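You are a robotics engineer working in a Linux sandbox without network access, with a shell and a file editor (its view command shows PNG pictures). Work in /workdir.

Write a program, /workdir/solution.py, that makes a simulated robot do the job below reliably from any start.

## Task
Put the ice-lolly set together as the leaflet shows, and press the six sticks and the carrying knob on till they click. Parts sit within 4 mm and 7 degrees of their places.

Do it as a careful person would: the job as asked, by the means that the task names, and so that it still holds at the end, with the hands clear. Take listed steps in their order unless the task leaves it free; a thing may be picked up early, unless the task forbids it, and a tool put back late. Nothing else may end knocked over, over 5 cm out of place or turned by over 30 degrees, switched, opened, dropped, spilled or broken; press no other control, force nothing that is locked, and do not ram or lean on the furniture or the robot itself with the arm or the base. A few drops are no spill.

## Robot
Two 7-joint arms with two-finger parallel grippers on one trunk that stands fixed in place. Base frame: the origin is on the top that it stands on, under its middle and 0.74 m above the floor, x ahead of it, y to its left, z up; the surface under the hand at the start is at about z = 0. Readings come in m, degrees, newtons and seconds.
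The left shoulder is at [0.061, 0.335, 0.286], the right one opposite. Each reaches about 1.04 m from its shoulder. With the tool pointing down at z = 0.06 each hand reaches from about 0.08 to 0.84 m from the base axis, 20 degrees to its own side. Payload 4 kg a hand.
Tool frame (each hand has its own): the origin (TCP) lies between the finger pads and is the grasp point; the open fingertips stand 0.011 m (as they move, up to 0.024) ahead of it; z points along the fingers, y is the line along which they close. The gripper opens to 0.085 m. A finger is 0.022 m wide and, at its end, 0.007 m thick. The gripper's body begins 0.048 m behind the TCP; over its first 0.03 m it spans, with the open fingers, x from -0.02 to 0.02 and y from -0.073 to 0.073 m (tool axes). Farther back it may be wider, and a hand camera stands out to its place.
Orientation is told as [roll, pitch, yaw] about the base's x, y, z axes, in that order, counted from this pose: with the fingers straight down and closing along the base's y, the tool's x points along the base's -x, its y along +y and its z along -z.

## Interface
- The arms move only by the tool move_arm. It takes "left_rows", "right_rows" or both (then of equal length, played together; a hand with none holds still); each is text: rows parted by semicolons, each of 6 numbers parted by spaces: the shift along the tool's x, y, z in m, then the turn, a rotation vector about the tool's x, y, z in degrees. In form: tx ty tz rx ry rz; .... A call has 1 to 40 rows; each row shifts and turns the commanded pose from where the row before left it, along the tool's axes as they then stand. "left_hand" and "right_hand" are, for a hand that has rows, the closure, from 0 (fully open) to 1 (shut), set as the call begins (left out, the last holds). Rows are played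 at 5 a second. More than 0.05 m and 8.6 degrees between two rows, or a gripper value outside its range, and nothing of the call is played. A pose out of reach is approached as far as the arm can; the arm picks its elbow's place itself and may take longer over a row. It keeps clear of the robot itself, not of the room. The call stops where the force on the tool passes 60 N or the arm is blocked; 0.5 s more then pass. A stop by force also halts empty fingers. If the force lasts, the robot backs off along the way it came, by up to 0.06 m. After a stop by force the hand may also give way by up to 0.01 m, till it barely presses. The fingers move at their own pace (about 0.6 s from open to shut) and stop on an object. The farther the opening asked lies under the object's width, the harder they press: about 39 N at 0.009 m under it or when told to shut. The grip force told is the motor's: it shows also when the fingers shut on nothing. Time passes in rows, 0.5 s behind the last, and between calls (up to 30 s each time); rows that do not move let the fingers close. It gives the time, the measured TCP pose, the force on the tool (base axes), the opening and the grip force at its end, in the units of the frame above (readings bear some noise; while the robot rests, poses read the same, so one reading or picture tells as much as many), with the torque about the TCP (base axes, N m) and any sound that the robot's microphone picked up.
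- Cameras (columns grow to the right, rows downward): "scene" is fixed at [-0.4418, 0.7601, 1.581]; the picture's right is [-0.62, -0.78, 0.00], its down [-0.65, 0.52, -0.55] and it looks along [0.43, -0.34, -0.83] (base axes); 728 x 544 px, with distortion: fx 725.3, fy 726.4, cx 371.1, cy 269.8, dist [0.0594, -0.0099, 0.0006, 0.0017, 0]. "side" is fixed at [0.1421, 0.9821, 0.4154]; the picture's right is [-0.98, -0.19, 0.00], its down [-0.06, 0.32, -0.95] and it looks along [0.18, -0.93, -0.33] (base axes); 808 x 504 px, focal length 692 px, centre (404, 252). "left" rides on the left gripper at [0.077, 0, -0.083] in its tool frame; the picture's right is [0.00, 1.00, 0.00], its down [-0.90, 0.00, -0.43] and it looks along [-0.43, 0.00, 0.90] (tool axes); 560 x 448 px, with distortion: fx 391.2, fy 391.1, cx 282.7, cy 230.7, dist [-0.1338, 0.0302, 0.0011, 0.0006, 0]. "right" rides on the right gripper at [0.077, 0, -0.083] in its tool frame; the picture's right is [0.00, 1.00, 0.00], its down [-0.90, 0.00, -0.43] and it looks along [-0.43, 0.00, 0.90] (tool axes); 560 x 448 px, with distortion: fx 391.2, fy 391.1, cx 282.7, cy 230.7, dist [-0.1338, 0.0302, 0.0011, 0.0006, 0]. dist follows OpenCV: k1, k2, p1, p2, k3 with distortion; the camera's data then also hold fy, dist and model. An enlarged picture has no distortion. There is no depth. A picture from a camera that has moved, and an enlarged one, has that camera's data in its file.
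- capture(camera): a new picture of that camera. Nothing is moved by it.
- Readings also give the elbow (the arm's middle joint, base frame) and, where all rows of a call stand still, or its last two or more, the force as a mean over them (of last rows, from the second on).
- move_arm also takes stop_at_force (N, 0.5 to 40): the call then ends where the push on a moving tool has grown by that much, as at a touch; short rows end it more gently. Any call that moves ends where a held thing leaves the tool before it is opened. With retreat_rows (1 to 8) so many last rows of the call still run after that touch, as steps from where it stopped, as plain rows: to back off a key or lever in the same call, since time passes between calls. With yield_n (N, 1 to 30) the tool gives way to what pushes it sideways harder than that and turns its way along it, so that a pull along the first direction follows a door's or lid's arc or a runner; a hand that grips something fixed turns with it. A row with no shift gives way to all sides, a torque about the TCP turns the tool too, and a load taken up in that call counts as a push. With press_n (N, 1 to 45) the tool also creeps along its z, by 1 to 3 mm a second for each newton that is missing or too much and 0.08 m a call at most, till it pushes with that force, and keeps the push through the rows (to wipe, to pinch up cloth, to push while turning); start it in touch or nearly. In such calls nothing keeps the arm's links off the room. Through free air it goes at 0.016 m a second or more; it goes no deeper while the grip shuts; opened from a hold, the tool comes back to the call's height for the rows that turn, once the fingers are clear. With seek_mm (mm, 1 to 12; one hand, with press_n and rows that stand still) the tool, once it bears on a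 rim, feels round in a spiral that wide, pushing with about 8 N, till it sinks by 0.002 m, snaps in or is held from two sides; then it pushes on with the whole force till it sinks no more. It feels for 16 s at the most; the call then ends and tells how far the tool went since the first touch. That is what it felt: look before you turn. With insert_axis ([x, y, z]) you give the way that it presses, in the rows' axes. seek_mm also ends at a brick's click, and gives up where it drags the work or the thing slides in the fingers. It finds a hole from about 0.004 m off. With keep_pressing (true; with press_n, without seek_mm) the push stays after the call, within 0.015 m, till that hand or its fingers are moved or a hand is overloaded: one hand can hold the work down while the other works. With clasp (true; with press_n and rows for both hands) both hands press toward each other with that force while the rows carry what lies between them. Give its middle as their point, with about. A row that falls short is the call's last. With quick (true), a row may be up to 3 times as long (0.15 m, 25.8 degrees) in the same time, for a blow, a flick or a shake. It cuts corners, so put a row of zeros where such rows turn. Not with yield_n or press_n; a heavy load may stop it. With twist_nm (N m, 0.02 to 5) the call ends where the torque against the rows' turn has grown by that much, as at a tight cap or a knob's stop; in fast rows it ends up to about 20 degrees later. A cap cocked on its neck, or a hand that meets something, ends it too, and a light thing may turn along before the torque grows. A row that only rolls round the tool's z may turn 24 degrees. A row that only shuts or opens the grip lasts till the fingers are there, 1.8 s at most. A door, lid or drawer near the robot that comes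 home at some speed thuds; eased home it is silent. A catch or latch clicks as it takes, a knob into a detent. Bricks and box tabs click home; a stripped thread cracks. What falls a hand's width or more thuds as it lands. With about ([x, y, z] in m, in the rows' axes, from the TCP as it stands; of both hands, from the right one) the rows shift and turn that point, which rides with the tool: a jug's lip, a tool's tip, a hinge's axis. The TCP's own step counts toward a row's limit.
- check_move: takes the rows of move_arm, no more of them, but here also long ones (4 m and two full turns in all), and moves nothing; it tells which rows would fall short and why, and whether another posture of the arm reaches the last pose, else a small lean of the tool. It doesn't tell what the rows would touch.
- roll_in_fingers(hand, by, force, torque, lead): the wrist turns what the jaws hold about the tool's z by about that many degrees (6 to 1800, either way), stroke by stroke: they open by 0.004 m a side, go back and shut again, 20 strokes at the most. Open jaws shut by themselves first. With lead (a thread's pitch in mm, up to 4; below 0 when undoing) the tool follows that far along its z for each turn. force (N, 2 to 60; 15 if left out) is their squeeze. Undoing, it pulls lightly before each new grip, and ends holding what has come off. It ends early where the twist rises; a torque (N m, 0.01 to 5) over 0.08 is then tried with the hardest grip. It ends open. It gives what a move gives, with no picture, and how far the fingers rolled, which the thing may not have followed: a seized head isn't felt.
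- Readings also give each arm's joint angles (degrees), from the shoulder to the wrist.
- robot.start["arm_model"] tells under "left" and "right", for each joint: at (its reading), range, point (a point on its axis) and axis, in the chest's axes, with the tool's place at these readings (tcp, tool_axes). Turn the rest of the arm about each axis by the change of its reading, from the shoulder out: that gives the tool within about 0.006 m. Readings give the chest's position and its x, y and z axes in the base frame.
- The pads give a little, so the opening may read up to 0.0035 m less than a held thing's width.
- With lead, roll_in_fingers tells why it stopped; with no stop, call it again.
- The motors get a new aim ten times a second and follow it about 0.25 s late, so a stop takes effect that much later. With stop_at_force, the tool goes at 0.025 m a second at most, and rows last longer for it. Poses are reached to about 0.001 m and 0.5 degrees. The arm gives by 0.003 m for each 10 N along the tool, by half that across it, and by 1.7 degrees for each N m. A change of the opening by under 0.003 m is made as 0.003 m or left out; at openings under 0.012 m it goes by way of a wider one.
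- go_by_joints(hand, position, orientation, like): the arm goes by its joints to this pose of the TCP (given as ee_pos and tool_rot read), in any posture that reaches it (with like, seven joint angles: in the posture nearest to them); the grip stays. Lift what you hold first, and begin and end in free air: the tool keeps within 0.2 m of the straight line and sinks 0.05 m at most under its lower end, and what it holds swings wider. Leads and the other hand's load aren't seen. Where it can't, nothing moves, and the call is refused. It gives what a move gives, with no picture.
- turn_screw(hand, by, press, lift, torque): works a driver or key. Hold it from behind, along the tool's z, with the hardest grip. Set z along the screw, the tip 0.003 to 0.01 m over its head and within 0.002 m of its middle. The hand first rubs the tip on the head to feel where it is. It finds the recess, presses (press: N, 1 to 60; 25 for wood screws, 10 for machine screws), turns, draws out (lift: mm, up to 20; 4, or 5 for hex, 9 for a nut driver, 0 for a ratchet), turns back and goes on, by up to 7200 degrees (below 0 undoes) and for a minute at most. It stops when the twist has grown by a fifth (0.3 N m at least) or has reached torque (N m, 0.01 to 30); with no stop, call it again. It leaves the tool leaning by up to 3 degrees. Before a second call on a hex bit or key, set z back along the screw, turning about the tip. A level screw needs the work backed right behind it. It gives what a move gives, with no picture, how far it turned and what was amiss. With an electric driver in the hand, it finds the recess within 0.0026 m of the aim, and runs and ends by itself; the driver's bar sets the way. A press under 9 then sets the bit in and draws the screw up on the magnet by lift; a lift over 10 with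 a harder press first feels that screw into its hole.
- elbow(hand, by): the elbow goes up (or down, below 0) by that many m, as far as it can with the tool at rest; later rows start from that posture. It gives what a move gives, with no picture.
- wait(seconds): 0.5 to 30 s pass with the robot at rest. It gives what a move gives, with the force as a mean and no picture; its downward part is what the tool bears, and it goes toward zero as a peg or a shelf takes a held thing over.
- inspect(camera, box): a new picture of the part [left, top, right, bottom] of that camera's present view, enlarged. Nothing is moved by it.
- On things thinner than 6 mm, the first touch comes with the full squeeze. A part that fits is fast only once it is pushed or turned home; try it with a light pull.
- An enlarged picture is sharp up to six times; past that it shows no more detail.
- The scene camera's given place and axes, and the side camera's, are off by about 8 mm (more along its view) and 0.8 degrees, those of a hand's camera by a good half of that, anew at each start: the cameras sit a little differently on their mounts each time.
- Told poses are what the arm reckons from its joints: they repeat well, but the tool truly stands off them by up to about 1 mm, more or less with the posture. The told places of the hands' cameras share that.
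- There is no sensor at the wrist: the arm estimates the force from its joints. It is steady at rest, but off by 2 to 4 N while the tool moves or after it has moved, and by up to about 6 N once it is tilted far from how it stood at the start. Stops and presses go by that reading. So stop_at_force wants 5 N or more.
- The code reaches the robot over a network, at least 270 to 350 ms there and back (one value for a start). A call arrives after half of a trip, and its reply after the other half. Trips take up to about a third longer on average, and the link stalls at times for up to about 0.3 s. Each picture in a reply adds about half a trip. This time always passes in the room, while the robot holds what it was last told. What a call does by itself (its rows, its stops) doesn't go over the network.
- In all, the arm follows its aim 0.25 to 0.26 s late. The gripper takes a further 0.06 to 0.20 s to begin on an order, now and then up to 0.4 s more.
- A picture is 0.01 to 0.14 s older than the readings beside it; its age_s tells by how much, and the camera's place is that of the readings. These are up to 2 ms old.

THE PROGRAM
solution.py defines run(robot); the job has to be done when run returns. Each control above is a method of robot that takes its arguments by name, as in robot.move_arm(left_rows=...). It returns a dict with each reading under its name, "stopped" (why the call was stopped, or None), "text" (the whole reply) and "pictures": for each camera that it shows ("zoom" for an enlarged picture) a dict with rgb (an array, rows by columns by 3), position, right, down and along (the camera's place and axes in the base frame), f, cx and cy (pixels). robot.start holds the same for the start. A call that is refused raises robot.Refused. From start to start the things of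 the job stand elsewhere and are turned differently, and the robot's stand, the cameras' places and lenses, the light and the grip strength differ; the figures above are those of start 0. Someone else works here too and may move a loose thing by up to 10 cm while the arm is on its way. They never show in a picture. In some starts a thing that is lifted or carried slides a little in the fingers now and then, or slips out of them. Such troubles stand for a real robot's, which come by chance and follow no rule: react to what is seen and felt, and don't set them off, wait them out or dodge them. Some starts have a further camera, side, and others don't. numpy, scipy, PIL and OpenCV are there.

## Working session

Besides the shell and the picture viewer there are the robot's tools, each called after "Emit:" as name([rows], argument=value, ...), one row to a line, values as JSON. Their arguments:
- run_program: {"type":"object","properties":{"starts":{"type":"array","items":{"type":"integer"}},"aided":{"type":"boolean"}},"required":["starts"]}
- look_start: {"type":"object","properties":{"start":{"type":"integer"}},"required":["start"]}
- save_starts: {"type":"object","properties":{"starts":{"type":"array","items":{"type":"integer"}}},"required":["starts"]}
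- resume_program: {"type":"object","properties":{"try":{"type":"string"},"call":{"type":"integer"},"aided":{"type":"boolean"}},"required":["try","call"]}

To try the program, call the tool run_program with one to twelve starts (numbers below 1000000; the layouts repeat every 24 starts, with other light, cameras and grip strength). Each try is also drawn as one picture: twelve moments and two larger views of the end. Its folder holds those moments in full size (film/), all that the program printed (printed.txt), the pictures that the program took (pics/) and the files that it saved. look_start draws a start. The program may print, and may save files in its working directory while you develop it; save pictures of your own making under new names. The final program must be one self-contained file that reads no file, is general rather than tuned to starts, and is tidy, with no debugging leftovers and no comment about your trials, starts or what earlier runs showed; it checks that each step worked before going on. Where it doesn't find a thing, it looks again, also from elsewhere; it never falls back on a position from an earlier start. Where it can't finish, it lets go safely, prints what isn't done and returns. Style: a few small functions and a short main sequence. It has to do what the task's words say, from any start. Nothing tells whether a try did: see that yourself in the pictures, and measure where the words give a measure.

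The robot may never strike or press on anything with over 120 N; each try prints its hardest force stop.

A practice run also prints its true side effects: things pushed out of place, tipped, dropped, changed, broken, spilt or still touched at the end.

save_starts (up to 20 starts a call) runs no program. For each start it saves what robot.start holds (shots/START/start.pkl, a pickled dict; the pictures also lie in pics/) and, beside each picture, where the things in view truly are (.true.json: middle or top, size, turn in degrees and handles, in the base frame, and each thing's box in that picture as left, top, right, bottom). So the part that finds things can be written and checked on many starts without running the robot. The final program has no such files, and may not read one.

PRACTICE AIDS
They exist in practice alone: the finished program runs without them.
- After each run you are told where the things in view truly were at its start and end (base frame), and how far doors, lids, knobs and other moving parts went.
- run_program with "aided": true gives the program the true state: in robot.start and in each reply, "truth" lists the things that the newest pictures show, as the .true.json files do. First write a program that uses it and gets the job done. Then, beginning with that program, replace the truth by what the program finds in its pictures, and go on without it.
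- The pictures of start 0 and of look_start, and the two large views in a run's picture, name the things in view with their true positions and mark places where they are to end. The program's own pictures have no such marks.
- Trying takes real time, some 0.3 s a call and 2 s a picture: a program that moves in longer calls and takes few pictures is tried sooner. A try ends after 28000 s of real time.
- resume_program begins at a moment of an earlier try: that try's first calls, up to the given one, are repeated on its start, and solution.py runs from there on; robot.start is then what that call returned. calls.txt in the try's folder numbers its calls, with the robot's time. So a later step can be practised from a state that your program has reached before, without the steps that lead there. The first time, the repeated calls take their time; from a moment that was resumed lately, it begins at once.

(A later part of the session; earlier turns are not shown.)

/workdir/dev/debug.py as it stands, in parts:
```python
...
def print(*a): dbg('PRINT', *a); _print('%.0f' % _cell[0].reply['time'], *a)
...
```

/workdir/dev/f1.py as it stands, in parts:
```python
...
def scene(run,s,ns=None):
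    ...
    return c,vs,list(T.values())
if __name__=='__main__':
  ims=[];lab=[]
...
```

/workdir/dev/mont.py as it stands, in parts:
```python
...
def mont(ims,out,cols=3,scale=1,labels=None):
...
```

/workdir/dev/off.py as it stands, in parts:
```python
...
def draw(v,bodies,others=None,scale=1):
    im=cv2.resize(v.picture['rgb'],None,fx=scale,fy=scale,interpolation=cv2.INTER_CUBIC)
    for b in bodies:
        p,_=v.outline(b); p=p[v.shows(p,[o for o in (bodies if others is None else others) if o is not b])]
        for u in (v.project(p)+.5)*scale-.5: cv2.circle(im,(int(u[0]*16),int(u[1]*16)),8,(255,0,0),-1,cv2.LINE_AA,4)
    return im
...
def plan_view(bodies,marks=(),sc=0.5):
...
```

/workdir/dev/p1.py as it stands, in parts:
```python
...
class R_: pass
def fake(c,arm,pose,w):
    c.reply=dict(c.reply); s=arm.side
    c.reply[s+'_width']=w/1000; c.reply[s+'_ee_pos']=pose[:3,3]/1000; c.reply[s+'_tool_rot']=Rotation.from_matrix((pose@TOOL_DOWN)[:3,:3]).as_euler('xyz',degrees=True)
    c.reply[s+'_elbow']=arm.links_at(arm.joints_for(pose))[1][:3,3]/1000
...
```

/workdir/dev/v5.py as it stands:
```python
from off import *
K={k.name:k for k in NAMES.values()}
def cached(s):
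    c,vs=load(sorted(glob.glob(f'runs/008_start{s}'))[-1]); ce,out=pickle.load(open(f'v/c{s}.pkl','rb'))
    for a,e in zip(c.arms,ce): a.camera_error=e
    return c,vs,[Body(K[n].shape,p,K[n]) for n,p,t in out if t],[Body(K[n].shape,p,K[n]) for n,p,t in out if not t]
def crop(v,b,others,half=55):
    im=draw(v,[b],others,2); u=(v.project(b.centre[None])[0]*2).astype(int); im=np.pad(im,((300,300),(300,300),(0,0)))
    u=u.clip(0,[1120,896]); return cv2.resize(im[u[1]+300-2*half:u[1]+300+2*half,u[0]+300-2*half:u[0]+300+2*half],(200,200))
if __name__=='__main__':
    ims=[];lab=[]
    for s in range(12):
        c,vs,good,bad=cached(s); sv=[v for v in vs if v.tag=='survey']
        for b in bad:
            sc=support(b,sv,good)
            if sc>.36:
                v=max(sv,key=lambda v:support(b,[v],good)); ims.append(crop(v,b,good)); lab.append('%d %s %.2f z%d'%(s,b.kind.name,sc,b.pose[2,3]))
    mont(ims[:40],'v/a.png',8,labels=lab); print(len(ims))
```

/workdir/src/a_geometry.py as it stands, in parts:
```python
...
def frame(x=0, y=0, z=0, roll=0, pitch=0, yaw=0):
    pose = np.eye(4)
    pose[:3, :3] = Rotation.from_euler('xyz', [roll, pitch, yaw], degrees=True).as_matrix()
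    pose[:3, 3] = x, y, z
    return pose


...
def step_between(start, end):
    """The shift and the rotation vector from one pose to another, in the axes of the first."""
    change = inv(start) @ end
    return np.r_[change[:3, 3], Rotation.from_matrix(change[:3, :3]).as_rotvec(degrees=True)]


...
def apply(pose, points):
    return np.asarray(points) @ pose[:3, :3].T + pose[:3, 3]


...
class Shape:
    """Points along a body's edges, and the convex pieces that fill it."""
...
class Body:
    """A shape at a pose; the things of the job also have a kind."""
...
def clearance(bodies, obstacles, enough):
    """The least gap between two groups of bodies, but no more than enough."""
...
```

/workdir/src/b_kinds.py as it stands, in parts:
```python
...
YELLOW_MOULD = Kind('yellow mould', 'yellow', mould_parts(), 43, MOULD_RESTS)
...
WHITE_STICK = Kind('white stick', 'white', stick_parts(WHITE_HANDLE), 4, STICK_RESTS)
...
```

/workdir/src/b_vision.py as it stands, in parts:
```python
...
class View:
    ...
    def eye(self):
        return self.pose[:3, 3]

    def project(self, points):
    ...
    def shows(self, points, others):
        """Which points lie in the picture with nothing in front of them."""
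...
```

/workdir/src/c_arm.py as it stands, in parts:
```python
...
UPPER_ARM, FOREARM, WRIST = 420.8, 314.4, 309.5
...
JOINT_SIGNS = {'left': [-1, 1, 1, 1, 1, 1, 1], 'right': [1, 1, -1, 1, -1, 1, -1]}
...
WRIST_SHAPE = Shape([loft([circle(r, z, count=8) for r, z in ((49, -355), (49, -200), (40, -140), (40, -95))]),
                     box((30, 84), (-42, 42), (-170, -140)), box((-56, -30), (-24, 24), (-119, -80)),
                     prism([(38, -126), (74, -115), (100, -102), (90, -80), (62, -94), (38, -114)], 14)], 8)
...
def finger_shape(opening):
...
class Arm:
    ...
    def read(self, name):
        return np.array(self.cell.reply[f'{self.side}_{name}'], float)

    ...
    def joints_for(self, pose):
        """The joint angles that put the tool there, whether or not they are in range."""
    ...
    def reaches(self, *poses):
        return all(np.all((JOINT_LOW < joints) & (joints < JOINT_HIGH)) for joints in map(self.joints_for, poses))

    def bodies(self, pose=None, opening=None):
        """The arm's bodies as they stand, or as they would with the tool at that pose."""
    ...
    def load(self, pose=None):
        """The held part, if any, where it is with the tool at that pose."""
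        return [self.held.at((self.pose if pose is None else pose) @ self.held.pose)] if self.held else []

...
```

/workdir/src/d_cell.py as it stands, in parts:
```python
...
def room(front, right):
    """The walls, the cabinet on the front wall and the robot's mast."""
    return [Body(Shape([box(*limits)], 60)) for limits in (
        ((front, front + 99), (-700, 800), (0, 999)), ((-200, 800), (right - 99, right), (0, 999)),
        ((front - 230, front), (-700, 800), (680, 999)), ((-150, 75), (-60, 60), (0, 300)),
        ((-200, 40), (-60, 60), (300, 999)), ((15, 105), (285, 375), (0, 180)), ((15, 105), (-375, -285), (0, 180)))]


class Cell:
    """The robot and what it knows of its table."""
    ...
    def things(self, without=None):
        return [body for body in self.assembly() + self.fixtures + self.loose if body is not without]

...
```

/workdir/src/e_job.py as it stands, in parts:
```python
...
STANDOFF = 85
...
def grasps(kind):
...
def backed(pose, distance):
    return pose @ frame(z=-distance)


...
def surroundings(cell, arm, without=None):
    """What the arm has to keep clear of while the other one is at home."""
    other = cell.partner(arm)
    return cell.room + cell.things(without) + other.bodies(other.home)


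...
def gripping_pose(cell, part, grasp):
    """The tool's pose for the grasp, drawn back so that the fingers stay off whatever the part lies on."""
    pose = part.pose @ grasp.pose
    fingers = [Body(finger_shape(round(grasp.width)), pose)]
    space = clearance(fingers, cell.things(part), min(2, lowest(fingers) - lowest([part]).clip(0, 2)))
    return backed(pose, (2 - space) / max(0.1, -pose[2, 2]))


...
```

```bash
cd /workdir; cat > dev/s1.py <<'E'
from p1 import *
def fk(arm,q):
    q=np.array(q)*JOINT_SIGNS[arm.side]
    up=frame(*arm.shoulder,pitch=q[1],yaw=q[0]); fo=up@frame(yaw=q[2])@frame(z=UPPER_ARM,pitch=q[3])
    return fo[:3,3],fo@frame(z=FOREARM,pitch=q[5],yaw=q[4])@frame(z=WRIST,yaw=q[6]+180)
for s in range(24):
    R_.start=pickle.load(open('shots/%d/start.pkl'%s,'rb')); c=Cell(R_); o=[]
    for arm in c.arms:
        q0=arm.read('joint angles'); e=norm(step_between(fk(arm,q0)[1],arm.pose)[:3])
        q1=arm.joints_for(arm.home)*JOINT_SIGNS[arm.side]; P=[];E=[]
        for q in np.linspace(q0,q1,30):
            el,t=fk(arm,q); E.append(el); P+=[apply(t,b.probes) for b in (finger_shape(85),WRIST_SHAPE)]
        P=np.concatenate(P);E=np.array(E); far=P[P[:,0]>480]
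        o.append('%s e%.0f x%.0f..%.0f y%.0f..%.0f z%.0f zfar%.0f ey%.0f..%.0f'%(arm.side[0],e,P[:,0].min(),P[:,0].max(),P[:,1].min(),P[:,1].max(),P[:,2].min(),far[:,2].min() if len(far) else 0,E[:,1].min(),E[:,1].max()))
    print(s,' | '.join(o))
E
python3 dev/s1.py
```

```text
0 r e2 x274..494 y-487..50 z259 zfar309 ey-332..-240 | l e10 x274..571 y377..612 z259 zfar279 ey280..359
1 r e6 x274..521 y-487..-24 z259 zfar267 ey-337..-301 | l e14 x194..477 y275..587 z259 zfar0 ey97..350
2 r e8 x274..513 y-487..-48 z258 zfar259 ey-340..-324 | l e17 x274..514 y252..587 z214 zfar254 ey350..526
3 r e3 x274..542 y-487..43 z247 zfar248 ey-335..-232 | l e16 x247..448 y307..587 z259 zfar0 ey329..526
4 r e15 x274..487 y-487..-124 z259 zfar309 ey-411..-328 | l e7 x274..509 y104..587 z259 zfar275 ey337..355
5 r e5 x268..474 y-487..-17 z259 zfar0 ey-332..-300 | l e19 x274..510 y148..587 z235 zfar282 ey350..485
6 r e3 x274..488 y-487..28 z259 zfar330 ey-332..-267 | l e11 x274..476 y178..587 z259 zfar0 ey350..355
7 r e7 x274..526 y-487..-12 z259 zfar278 ey-337..-295 | l e13 x274..553 y268..587 z245 zfar247 ey204..354
8 r e2 x274..502 y-487..70 z259 zfar316 ey-332..-228 | l e9 x274..481 y377..594 z259 zfar381 ey308..351
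9 r e4 x274..536 y-487..24 z257 zfar259 ey-335..-251 | l e16 x209..505 y304..587 z259 zfar364 ey327..595
10 r e12 x274..496 y-487..-104 z259 zfar326 ey-375..-328 | l e6 x274..511 y100..587 z257 zfar258 ey331..355
11 r e8 x274..517 y-487..-37 z259 zfar263 ey-339..-315 | l e13 x274..572 y334..602 z239 zfar239 ey225..359
12 r e2 x274..514 y-487..112 z259 zfar295 ey-332..-199 | l e6 x274..526 y433..661 z253 zfar253 ey350..383
13 r e6 x274..598 y-487..-6 z259 zfar273 ey-340..-278 | l e17 x274..504 y268..587 z206 zfar287 ey350..531
14 r e7 x274..525 y-487..-11 z243 zfar245 ey-337..-292 | l e16 x274..552 y240..587 z236 zfar239 ey350..490
15 r e1 x274..504 y-487..82 z259 zfar283 ey-332..-220 | l e12 x274..519 y334..592 z249 zfar286 ey246..353
16 r e7 x274..517 y-487..-38 z259 zfar279 ey-338..-315 | l e18 x269..451 y174..587 z259 zfar0 ey330..470
17 r e6 x274..597 y-487..-15 z247 zfar247 ey-340..-283 | l e15 x274..529 y214..587 z211 zfar216 ey350..487
18 r e2 x274..497 y-487..55 z259 zfar328 ey-332..-243 | l e10 x274..472 y384..599 z259 zfar0 ey306..350
19 r e8 x274..516 y-487..-40 z255 zfar255 ey-339..-316 | l e15 x274..474 y306..587 z221 zfar0 ey208..352
20 r e2 x274..505 y-487..83 z259 zfar295 ey-332..-220 | l e6 x274..454 y374..590 z259 zfar0 ey325..350
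21 r e8 x274..517 y-487..-40 z259 zfar287 ey-338..-318 | l e19 x274..512 y143..587 z238 zfar281 ey350..482
22 r e8 x274..515 y-487..-43 z259 zfar262 ey-340..-321 | l e15 x274..496 y130..587 z222 zfar259 ey350..434
23 r e8 x274..513 y-487..-47 z259 zfar277 ey-339..-321 | l e13 x274..602 y328..608 z233 zfar233 ey211..362
```

```bash
cd /workdir; ls runs/016_start43/v*.pkl | tail -40 | head -3; ls runs/016_start46/v*.pkl | tail -3; cat > dev/p7.py <<'E'
from f1 import *
from p1 import fake
def why(c,part,top=14):
    rows=[]
    for arm in c.arms:
        for grasp in grasps(part.kind):
            if (part.pose@grasp.pose)[2,2]<-.5:
                pose=gripping_pose(c,part,grasp); drawn=norm(step_between(part.pose@grasp.pose,pose)[:3])
                obs=surroundings(c,arm,part); best=(99,)
                for way in (0,30,STANDOFF):
                    for i,b in enumerate(arm.bodies(backed(pose,way),grasp.width+8)):
                        for j,o in enumerate(obs):
                            best=min(best,(round(float(clearance([b],[o],14)),1),way,i,o.kind.name if o.kind else j))
                q=arm.joints_for(pose); q2=arm.joints_for(backed(pose,STANDOFF))
                rows.append((arm.reaches(pose,backed(pose,STANDOFF)),best,arm.side[0],grasp.width,'tilt%.0f'%np.degrees(np.arccos(-pose[2,2].clip(-1,1))),'drawn%.0f/%d'%(drawn,grasp.depth),q.round().astype(int).tolist(),q2.round().astype(int).tolist()))
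    for r in sorted([r for r in rows if r[0]],key=lambda r:-r[1][0])[:top]: print(*r)
    print('unreached')
    for r in sorted([r for r in rows if not r[0]],key=lambda r:-r[1][0])[:top//2]: print(*r)
def setup(run,s,n,front,right,extra=()):
    c,vs,T=scene(run,s,[n]); c.room=room(front,right)
    for a in c.arms: fake(c,a,a.home,85)
    return c,vs
if __name__=='__main__':
    c,vs=setup(16,43,int(sorted(glob.glob('runs/016_start43/v*.pkl'))[-1][-7:-4]),655,-532)
    p=Body(YELLOW_MOULD.shape,frame(79.6,114.4,1.1,0,0,155.4),YELLOW_MOULD); c.loose=[b for b in c.loose if b.kind is not YELLOW_MOULD]+[p]; why(c,p)
    c,vs=setup(16,46,563,702,-534)
    p=Body(WHITE_STICK.shape,frame(305.9,-300.1,14.2,103.6,-.8,-35.5),WHITE_STICK); c.loose=[b for b in c.loose if b.kind is not WHITE_STICK]+[p]; why(c,p,20)
    cv2.imwrite('v/a.png',plan_view(c.things(),sc=1)[250:620,780:1200,::-1].repeat(2,0).repeat(2,1))
E
python3 dev/p7.py
```

```text
runs/016_start43/v683.pkl
runs/016_start43/v692.pkl
runs/016_start43/v701.pkl
runs/016_start46/v985.pkl
runs/016_start46/v988.pkl
runs/016_start46/v997.pklTraceback (most recent call last):
  File "/workdir/dev/p7.py", line 25, in <module>
    p=Body(YELLOW_MOULD.shape,frame(79.6,114.4,1.1,0,0,155.4),YELLOW_MOULD); c.loose=[b for b in c.loose if b.kind is not YELLOW_MOULD]+[p]; why(c,p)
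                                                                                                                                             ~~~^^^^^
  File "/workdir/dev/p7.py", line 13, in why
    best=min(best,(round(float(clearance([b],[o],14)),1),way,i,o.kind.name if o.kind else j))
TypeError: '<' not supported between instances of 'str' and 'int'
```

View /workdir/v/a.png

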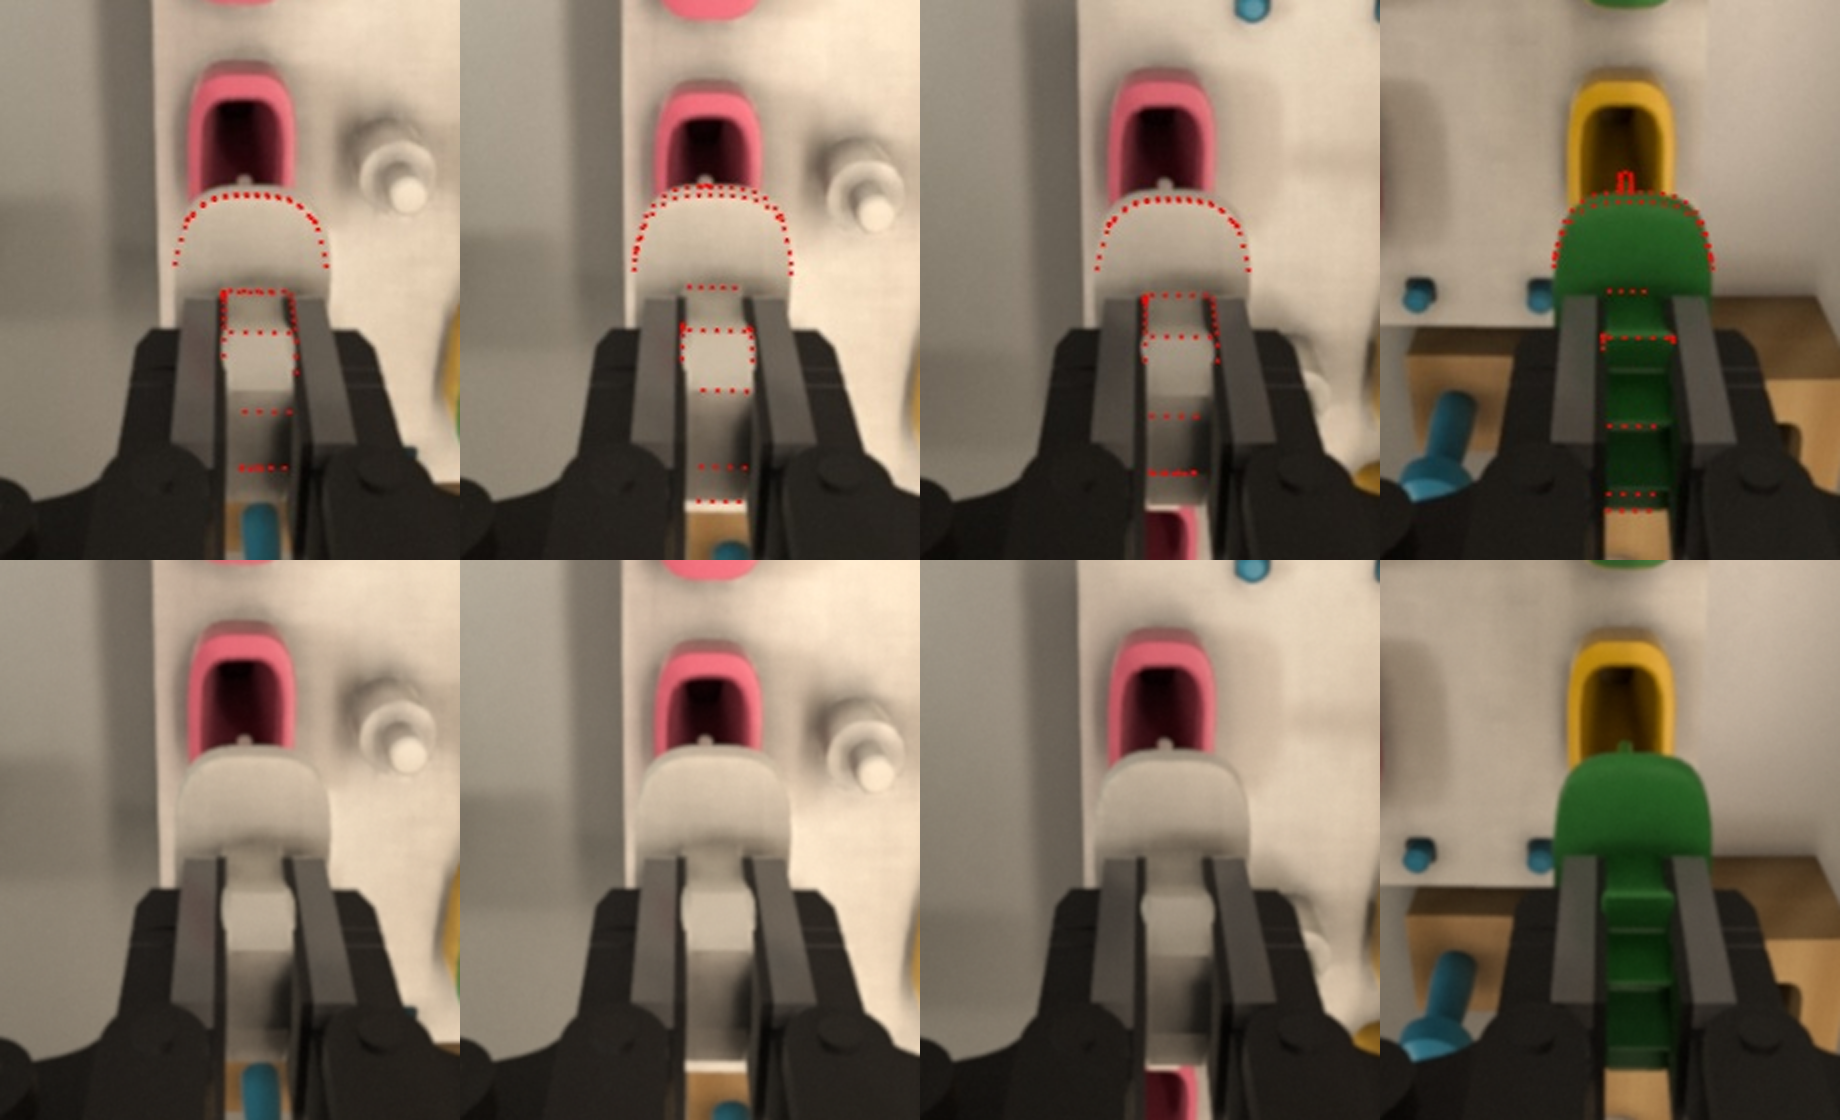

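```bash
cd /workdir; sed -i 's/if o.kind else j))/if o.kind else str(j)))/' dev/p7.py; python3 dev/p7.py
```

```text
True (-2.7, 0, 0, '3') r 26.9 tilt40 drawn0/7 [59, 40, 0, 113, 57, 49, 37] [52, 33, 0, 109, 47, 60, 45]
True (-2.7, 0, 0, '3') r 26.9 tilt40 drawn0/7 [59, 40, 0, 113, 57, 49, -143] [52, 33, 0, 109, 47, 60, -135]
True (-2.7, 0, 0, '3') l 26.9 tilt40 drawn0/7 [-55, 37, 0, 121, -22, 59, -13] [-51, 32, 0, 110, -17, 75, -17]
True (-4.6, 0, 0, '3') r 26.9 tilt30 drawn0/5 [65, 34, 0, 112, 46, 44, 53] [60, 26, 0, 107, 37, 56, 60]
True (-4.6, 0, 0, '3') r 26.9 tilt30 drawn0/5 [65, 34, 0, 112, 46, 44, -127] [60, 26, 0, 107, 37, 56, -120]
True (-4.6, 0, 0, '3') l 26.9 tilt30 drawn0/5 [-59, 28, 0, 127, -21, 52, -18] [-55, 22, 0, 116, -16, 70, -22]
True (-7.7, 85, 3, '27') r 49 tilt20 drawn0/5 [83, 45, 0, 82, 6, 72, 15] [82, 43, 0, 69, 6, 87, 16]
True (-8.3, 30, 1, 'rack') r 26.9 tilt60 drawn0/7 [50, 52, 0, 110, 66, 66, 18] [41, 48, 0, 105, 55, 73, 25]
True (-8.3, 30, 1, 'rack') l 26.9 tilt60 drawn0/7 [-50, 53, 0, 109, -23, 77, -8] [-47, 51, 0, 96, -19, 91, -12]
True (-8.4, 0, 2, '4') r 49 tilt20 drawn0/7 [83, 46, 0, 82, 6, 71, 15] [82, 43, 0, 71, 6, 85, 15]
True (-10.0, 85, 3, '27') r 49 tilt30 drawn0/5 [82, 53, 0, 69, 8, 86, 14] [80, 54, 0, 52, 8, 102, 15]
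True (-11.7, 0, 0, '3') r 26.9 tilt20 drawn0/5 [73, 32, 0, 110, 32, 40, 72] [69, 24, 0, 105, 25, 53, 78]
True (-11.7, 0, 0, '3') r 26.9 tilt20 drawn0/5 [73, 32, 0, 110, 32, 40, -108] [69, 24, 0, 105, 25, 53, -102]
True (-11.7, 0, 0, '3') l 26.9 tilt20 drawn0/5 [-65, 21, 0, 133, -19, 43, -24] [-61, 12, 0, 123, -13, 62, -29]
unreached
False (14.0, 0, 0, '0') l 49 tilt20 drawn0/5 [-60, 10, 0, 159, -93, 16, -34] [-48, -15, 0, 149, -29, 41, -92]
False (14.0, 0, 0, '0') l 49 tilt30 drawn0/5 [-36, 20, 0, 166, -111, 32, -169] [-14, -10, 0, 155, -41, 49, 132]
False (14.0, 0, 0, '0') l 26.9 tilt60 drawn0/7 [-158, 51, 0, 142, 54, 52, 168] [-168, 42, 0, 132, 35, 64, -176]
False (14.0, 0, 0, '0') l 26.9 tilt60 drawn0/7 [-158, 51, 0, 142, 54, 52, -12] [-168, 42, 0, 132, 35, 64, 4]
False (14.0, 0, 0, '0') l 49 tilt20 drawn0/7 [-60, 13, 0, 160, -107, 17, -19] [-49, -13, 0, 151, -31, 38, -90]
False (14.0, 0, 0, '0') l 49 tilt40 drawn0/7 [-14, 48, 0, 172, -123, 49, -122] [10, 10, 0, 159, -46, 47, 167]
False (10.8, 0, 1, '3') l 49 tilt10 drawn0/5 [-75, 9, 0, 152, -29, 13, -113] [-72, -10, 0, 142, -10, 41, -130]
True (-0.7, 0, 0, 'stick block') r 8.8 tilt20 drawn10/6 [-18, 32, 0, 133, 35, 30, -18] [-23, 20, 0, 126, 22, 47, -6]
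True (-0.8, 0, 0, 'stick block') l 9 tilt2 drawn12/7 [-67, 62, 0, 51, 2, 67, -123] [-67, 57, 0, 45, 2, 78, -122]
True (-3.0, 0, 0, 'stick block') l 9 tilt4 drawn11/7 [-68, 62, 0, 50, 4, 69, -124] [-68, 58, 0, 43, 4, 80, -123]
True (-3.1, 0, 3, '25') l 9 tilt2 drawn11/7 [-68, 63, 0, 49, 2, 68, -123] [-68, 58, 0, 43, 2, 78, -123]
True (-4.3, 0, 0, 'stick block') r 9 tilt11 drawn15/7 [20, 30, 0, 131, -15, 29, 159] [22, 18, 0, 124, -9, 48, 154]
True (-4.3, 0, 0, 'stick block') r 9 tilt11 drawn15/7 [20, 30, 0, 131, -15, 29, -21] [22, 18, 0, 124, -9, 48, -26]
True (-4.3, 0, 0, 'stick block') l 9 tilt11 drawn15/7 [-62, 58, 0, 62, -12, 55, 70] [-61, 51, 0, 60, -11, 64, 69]
True (-4.3, 0, 0, 'stick block') l 9 tilt11 drawn15/7 [-62, 58, 0, 62, -12, 55, -110] [-61, 51, 0, 60, -11, 64, -111]
True (-4.4, 0, 0, 'stick block') r 9 tilt11 drawn15/7 [21, 30, 0, 129, -14, 31, 159] [23, 19, 0, 122, -9, 49, 155]
True (-4.4, 0, 0, 'stick block') r 9 tilt11 drawn15/7 [21, 30, 0, 129, -14, 31, -21] [23, 19, 0, 122, -9, 49, -25]
True (-4.4, 0, 0, 'stick block') l 9 tilt11 drawn15/7 [-61, 57, 0, 64, -12, 55, 71] [-60, 50, 0, 62, -11, 63, 70]
True (-4.4, 0, 0, 'stick block') l 9 tilt11 drawn15/7 [-61, 57, 0, 64, -12, 55, -109] [-60, 50, 0, 62, -11, 63, -110]
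True (-5.1, 0, 0, 'stick block') r 9 tilt24 drawn22/7 [26, 36, 0, 120, -16, 47, -14] [29, 29, 0, 110, -12, 63, -18]
True (-5.1, 0, 0, 'stick block') l 9 tilt24 drawn22/7 [-56, 55, 0, 71, -31, 48, 90] [-52, 48, 0, 72, -28, 56, 88]
True (-5.1, 0, 0, 'stick block') l 9 tilt24 drawn22/7 [-56, 55, 0, 71, -31, 48, -90] [-52, 48, 0, 72, -28, 56, -92]
True (-5.7, 30, 3, '26') l 8.8 tilt14 drawn0/6 [-75, 71, 0, 35, 11, 83, 138] [-77, 71, 0, 20, 11, 98, 139]
True (-6.2, 85, 1, '25') l 9 tilt2 drawn11/7 [-68, 63, 0, 49, 2, 68, 57] [-68, 58, 0, 43, 2, 78, 57]
True (-6.6, 0, 0, 'stick block') l 9 tilt2 drawn11/7 [-66, 61, 0, 53, 2, 66, -122] [-67, 56, 0, 47, 2, 77, -122]
True (-7.5, 85, 1, '25') l 9 tilt4 drawn11/7 [-68, 62, 0, 50, 4, 69, 56] [-68, 58, 0, 43, 4, 80, 57]
True (-7.7, 85, 1, '25') l 9 tilt2 drawn12/7 [-67, 62, 0, 51, 2, 67, 57] [-67, 57, 0, 45, 2, 78, 58]
unreached
False (14.0, 0, 0, '0') r 8.8 tilt14 drawn0/6 [-5, 30, 0, 156, 138, 17, -109] [-11, 5, 0, 150, 33, 22, -6]
False (14.0, 0, 0, '0') r 8.8 tilt14 drawn0/6 [-5, 30, 0, 156, 138, 17, 71] [-11, 5, 0, 150, 33, 22, 174]
False (14.0, 0, 0, '0') r 8.8 tilt21 drawn0/6 [18, 46, 0, 171, -174, 57, -129] [23, -1, 0, 164, -113, 7, 172]
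False (14.0, 0, 0, '0') r 8.8 tilt21 drawn0/6 [18, 46, 0, 171, -174, 57, 51] [23, -1, 0, 164, -113, 7, -8]
False (14.0, 0, 0, '0') r 8.8 tilt33 drawn0/6 [61, 79, 0, 178, -148, 87, -84] [88, 24, 0, 169, -98, 33, -130]
False (14.0, 0, 0, '0') r 8.8 tilt33 drawn0/6 [61, 79, 0, 178, -148, 87, 96] [88, 24, 0, 169, -98, 33, 50]
False (5.4, 0, 0, 'stick block') r 48.5 tilt24 drawn2/9 [-24, 39, 0, 156, 130, 30, -32] [-35, 14, 0, 152, 63, 27, 30]
False (5.4, 0, 0, 'stick block') r 48.5 tilt24 drawn2/9 [-24, 39, 0, 156, 130, 30, 148] [-35, 14, 0, 152, 63, 27, -150]
False (5.4, 0, 0, 'stick block') r 48.5 tilt24 drawn2/9 [-24, 39, 0, 156, 130, 30, -32] [-35, 14, 0, 152, 63, 27, 30]
False (5.4, 0, 0, 'stick block') r 48.5 tilt24 drawn2/9 [-24, 39, 0, 156, 130, 30, 148] [-35, 14, 0, 152, 63, 27, -150]
```

View /workdir/v/a.png

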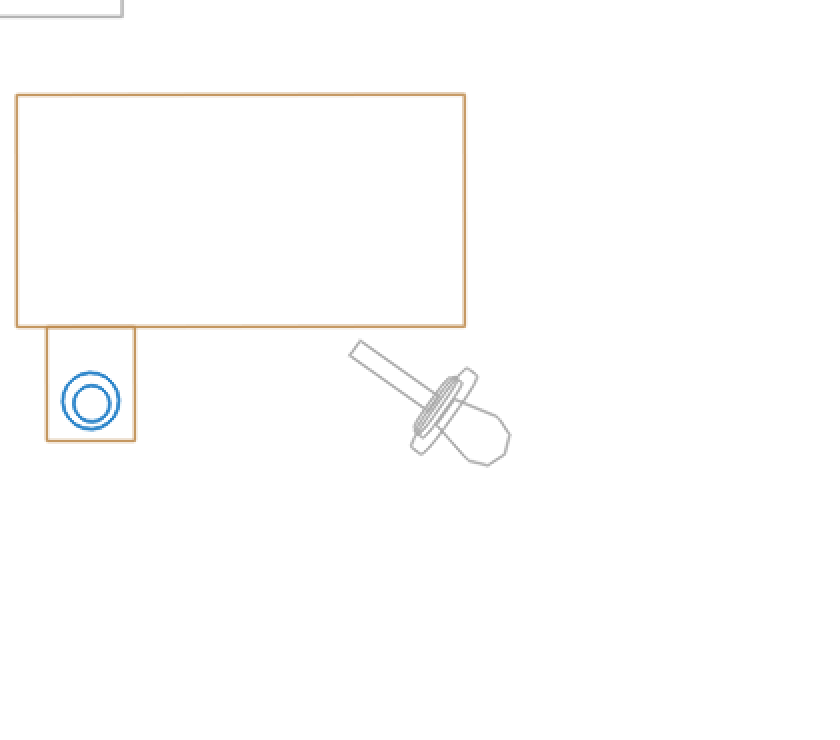

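```bash
cd /workdir; python3 - <<'E'
import cv2,pickle,numpy as np,glob
ims=[]
for s,ns in ((43,(848,851,854,857,860)),(46,(604,607,610,613))):
    fs=sorted(glob.glob('runs/016_start%d/v*.pkl'%s),key=lambda f:int(f.split('/v')[-1][:-4]))
    for f in fs[-3:]: ims.append(pickle.load(open(f,'rb'))['pic']['rgb'][...,::-1])
cv2.imwrite('v/b.png',np.vstack([np.hstack(ims[:3]),np.hstack(ims[3:])]))
E
sed -n '/^ 85 /,/^ 96 /p' runs/011_start19/log.txt | cut -c1-170
```

```text
 85   211 refit rack v85 sup 0.61 d 1.4 -0.0 0.1 -0.0 0.0 -0.2 at 282.0 68.6 84.7 -0.0 0.0 -90.4
 85   211 refit yellow mould v85 sup 0.62 d 1.6 -0.2 -0.5 -0.3 -0.7 -0.1 at 322.2 132.8 20.2 -0.3 -0.7 -90.5
 85   211 plan_picking 0.3s ('61', 'yellow mould', '79.9 115.3 3.9 0.1 -1.0 155.1', 'right', 49, 63, '84.4 121.0 103.7 -1.0 -20.1 -114.5')
 86   215  .  L 13  328.4 510.7 268.5 w69.6 F 0.3 0.4 0.6 q [-14,5,22,109,-2,66,37] ey345 
 86   215    off -1.6 -0.7 1.5 -0.2 -0.1 -0.1
 87   220  .  R 19 _hand=0 99.5 148.2 183.1 w85.2 F -1.7 0.4 2.4 q [69,46,-24,68,8,87,-26] ey-53 
 88   220 refit yellow mould v88 sup 0.45 d 0.5 -1.4 -1.2 0.0 1.1 0.1 at 80.1 116.8 2.7 0.1 0.1 155.2
 89   222  .  R 2 _hand=0.26 88.5 134.1 135.3 w63.2 F -0.1 1.1 2.2 q [70,47,-23,76,9,79,-27] ey-44 
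 90   224  .  R 1 force=9 83.8 122.9 102.5 w63.2 F 0.0 1.4 2.1 q [70,48,-23,80,10,74,-28] ey-37 
 91   226  .  R 1 _hand=0.99 83.6 122.9 102.7 w48.8 F -0.1 1.4 2.2 q [71,48,-23,80,10,73,-28] ey-38 
 92   228  .  R 5  82.8 122.6 177.2 w48.8 F -1.6 0.3 0.5 q [70,43,-24,75,8,83,-28] ey-64 
 93   236  .  R 32  328.2 1.6 205.9 w48.8 F -0.9 -0.7 1.8 q [35,32,-10,86,-9,77,-42] ey-206 
 94   236 refit yellow mould v94 sup 0.67 d 0.6 1.6 -2.3 -0.6 -0.7 0.3 at 319.8 3.5 103.5 -0.6 -0.9 90.0
 94   236 check_hold 0.2s 27.3 -1.7 99.0 20.7 -0.7 89.4
 94   236 refit rack v94 sup 0.68 d -0.6 1.4 0.2 -0.0 0.0 0.1 at 283.4 69.2 84.9 -0.0 0.0 -90.3
 94   236 target 0.2s 0.0 0.0 -0.0 -0.0 0.0 -0.0
 95   238  .  R 1  333.0 3.0 208.7 w48.8 F -0.3 0.5 0.9 q [35,34,-10,83,-8,79,-42] ey-201 
 96   238 refit yellow mould v96 sup 0.68 d -0.3 0.4 -0.9 0.0 -0.0 -0.1 at 323.1 2.7 105.5 0.1 0.1 89.5
```

View /workdir/v/b.png

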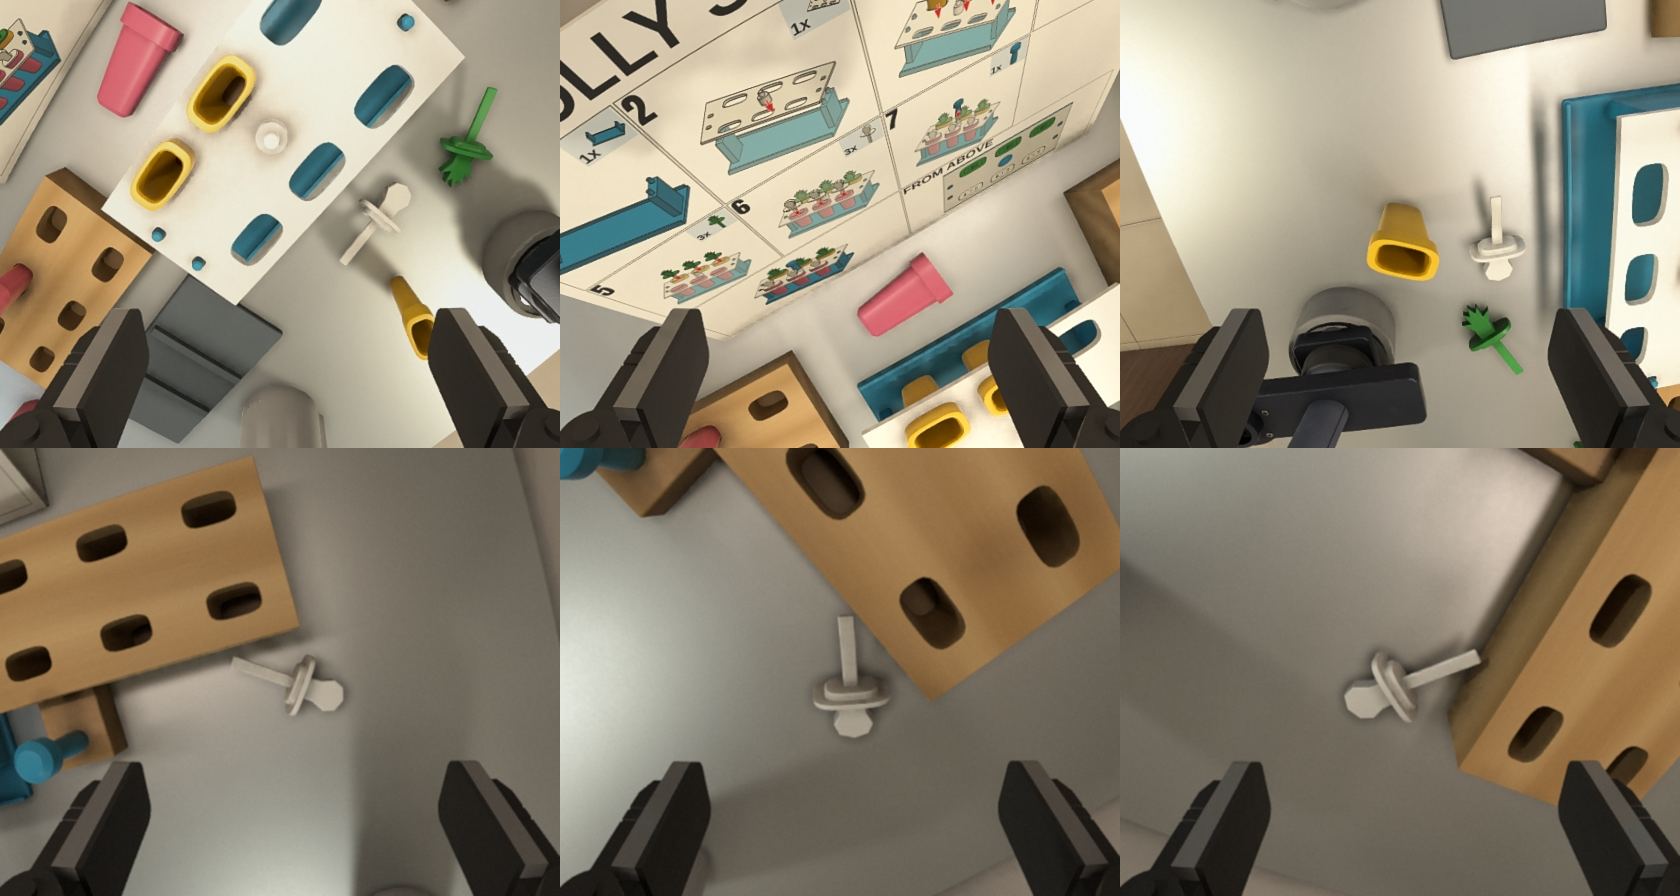

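```bash
cd /workdir; cat > dev/m1.py <<'E'
from f1 import *
M=[Body(Shape([p],3)) for p in eval(sys.argv[1])]
fs=sorted(glob.glob('runs/016_start43/v*.pkl'),key=lambda f:int(f.split('/v')[-1][:-4])); ims=[];eyes=[]
for f in fs[::-1]:
    e=pickle.load(open(f,'rb')); n=int(f.split('/v')[-1][:-4])
    if any(norm(np.array(e['pic']['position'])-x)<.06 for x in eyes): continue
    eyes.append(np.array(e['pic']['position'])); c,vs,T=scene(16,43,[n]); v=vs[0]
    if v.shows(np.array([[0,0,30.],[30,0,200]]),[]).sum()>=1 and v.shows(np.array([[0,0,100.]]),[]).all(): ims.append(draw(v,M,[])); print(n,v.eye.round())
    if len(ims)==5: break
s=pickle.load(open('shots/19/start.pkl','rb')); ims.append(cv2.resize(s['pictures']['scene']['rgb'][60:360,353:728],(560,448)))
mont(ims,'v/a.png',3)
E
python3 dev/m1.py "[box((-150,75),(-60,60),(0,300)), loft([circle(45,0),circle(45,60)])]"
```

```text
872 [100. 245. 317.]
773 [162. 217. 317.]
257 [388. 161. 387.]
87 [398. 102. 180.]Traceback (most recent call last):
  File "/workdir/dev/m1.py", line 7, in <module>
    eyes.append(np.array(e['pic']['position'])); c,vs,T=scene(16,43,[n]); v=vs[0]
                                                        ~~~~~^^^^^^^^^^^
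  File "/workdir/dev/f1.py", line 14, in scene
    c.stand=B[0]; i=[j for j,b in enumerate(B) if b.kind is LEAFLET][0]
                    ~~~~~~~~~~~~~~~~~~~~~~~~~~~~~~~~~~~~~~~~~~~~~~~~^^^
IndexError: list index out of range
```

View /workdir/v/a.png

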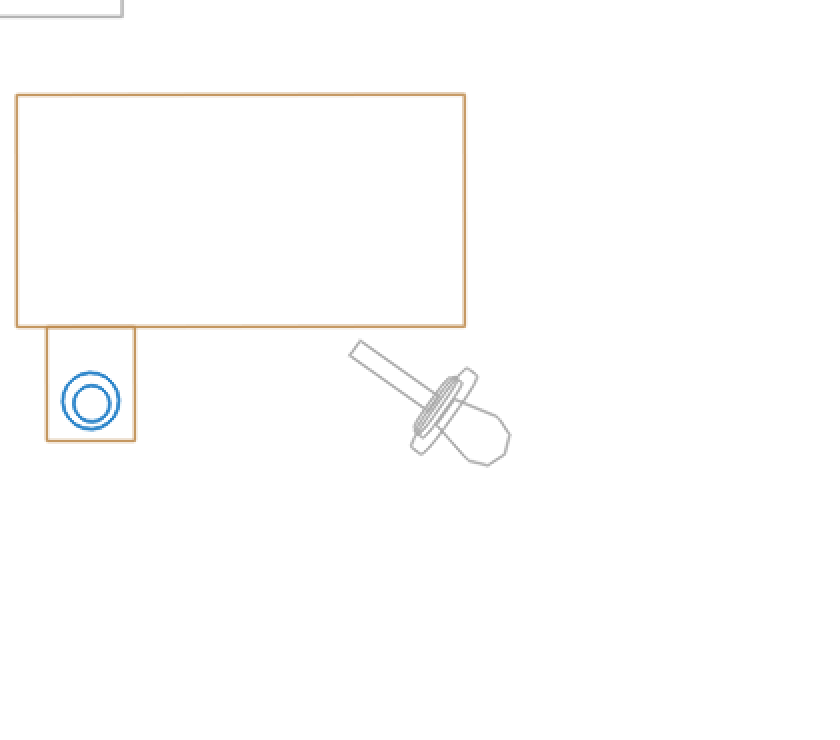

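```bash
cd /workdir; sed -i 's/    if any(norm/    if n<70 or any(norm/' dev/m1.py; python3 dev/m1.py "[box((-150,75),(-60,60),(0,300)), loft([circle(45,0),circle(45,60)])]" && echo done
```

```text
872 [100. 245. 317.]
773 [162. 217. 317.]
257 [388. 161. 387.]
87 [398. 102. 180.]
done
```

View /workdir/v/a.png

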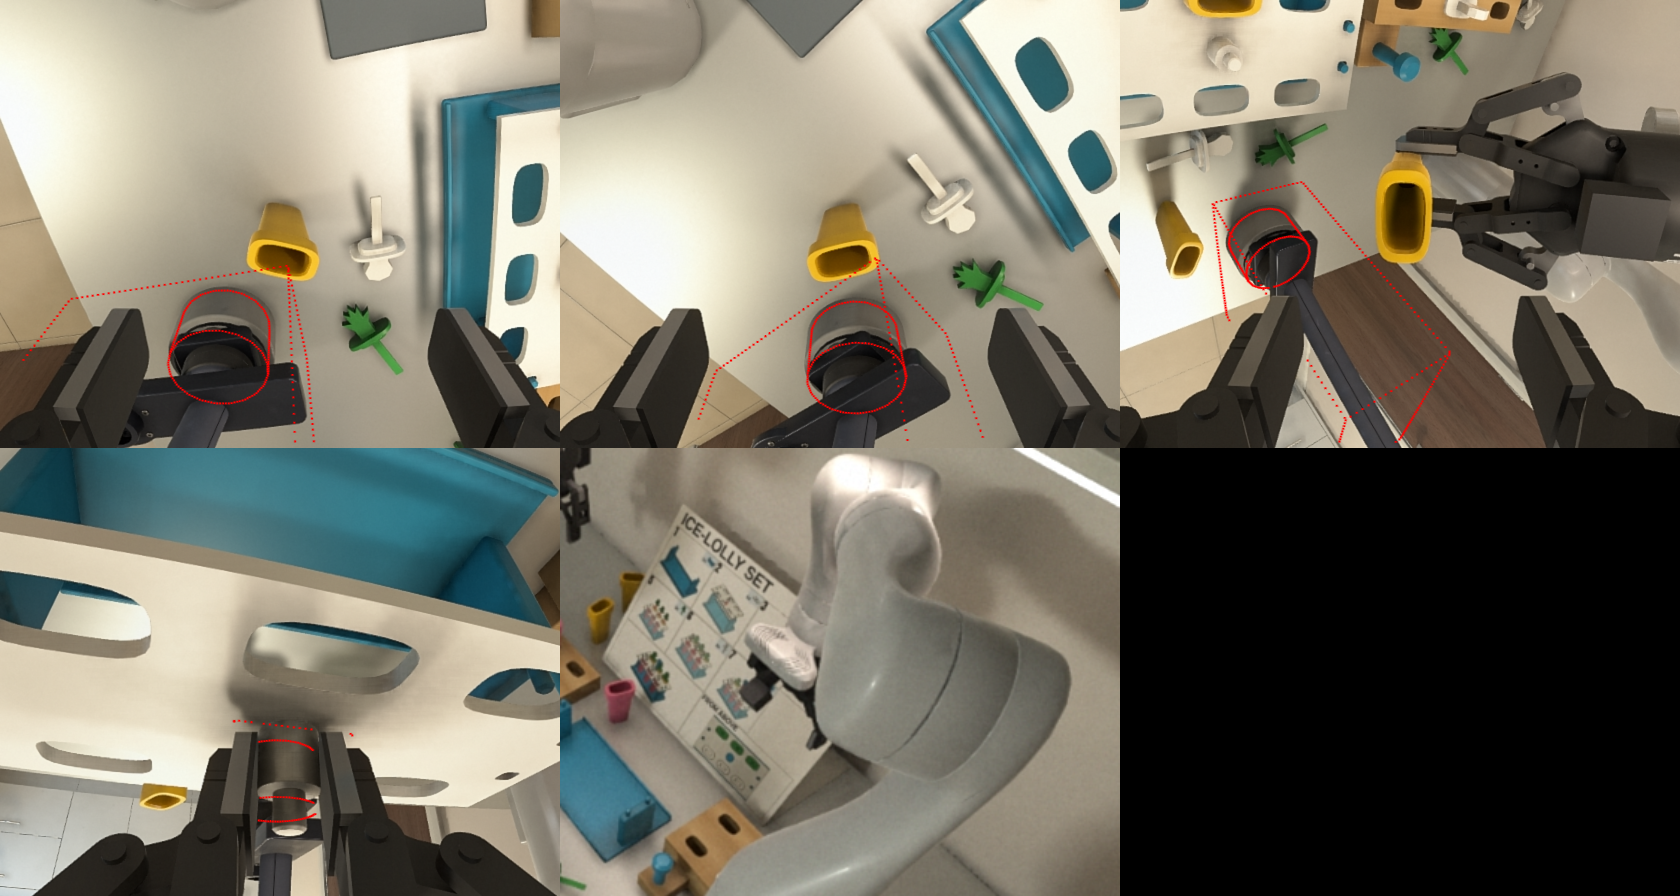

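```bash
cd /workdir; cat > dev/m2.py <<'E'
from f1 import *
from scipy.optimize import least_squares
V={n:scene(16,43,[n])[1][0] for n in (872,773,257)}
def tri(obs):
    r=least_squares(lambda p:np.concatenate([V[n].project(p[None])[0]-u for n,u in obs]),[0,0,90.]); print(r.x.round(),np.abs(r.fun).max().round(1))
tri([(872,(298,366)),(773,(372,358))]); tri([(872,(304,420)),(773,(390,398)),(257,(197,236))]); tri([(872,(207,408)),(773,(297,417))])
E
python3 dev/m2.py; python3 dev/m1.py "[box((-120,72),(-27,27),(75,100)), loft([circle(47,0),circle(47,75)]), box((-18,18),(-18,18),(100,600))]" >/dev/null; python3 - <<'E'
import cv2,pickle,numpy as np
a=cv2.imread('/workdir/v/a.png')[:448]
s=[pickle.load(open('/workdir/shots/%d/start.pkl'%i,'rb'))['pictures'] for i in range(24)]
b=[cv2.resize(p['side']['rgb'][...,::-1],(560,349)) for p in s if 'side' in p][:3]
cv2.imwrite('/workdir/v/a.png',np.vstack([a,np.hstack(b)]))
E
```

```text
[ 69. -20.  56.] 6.1
[ 71. -29. 102.] 1.3
[-6. -7. 95.] 1.6
```

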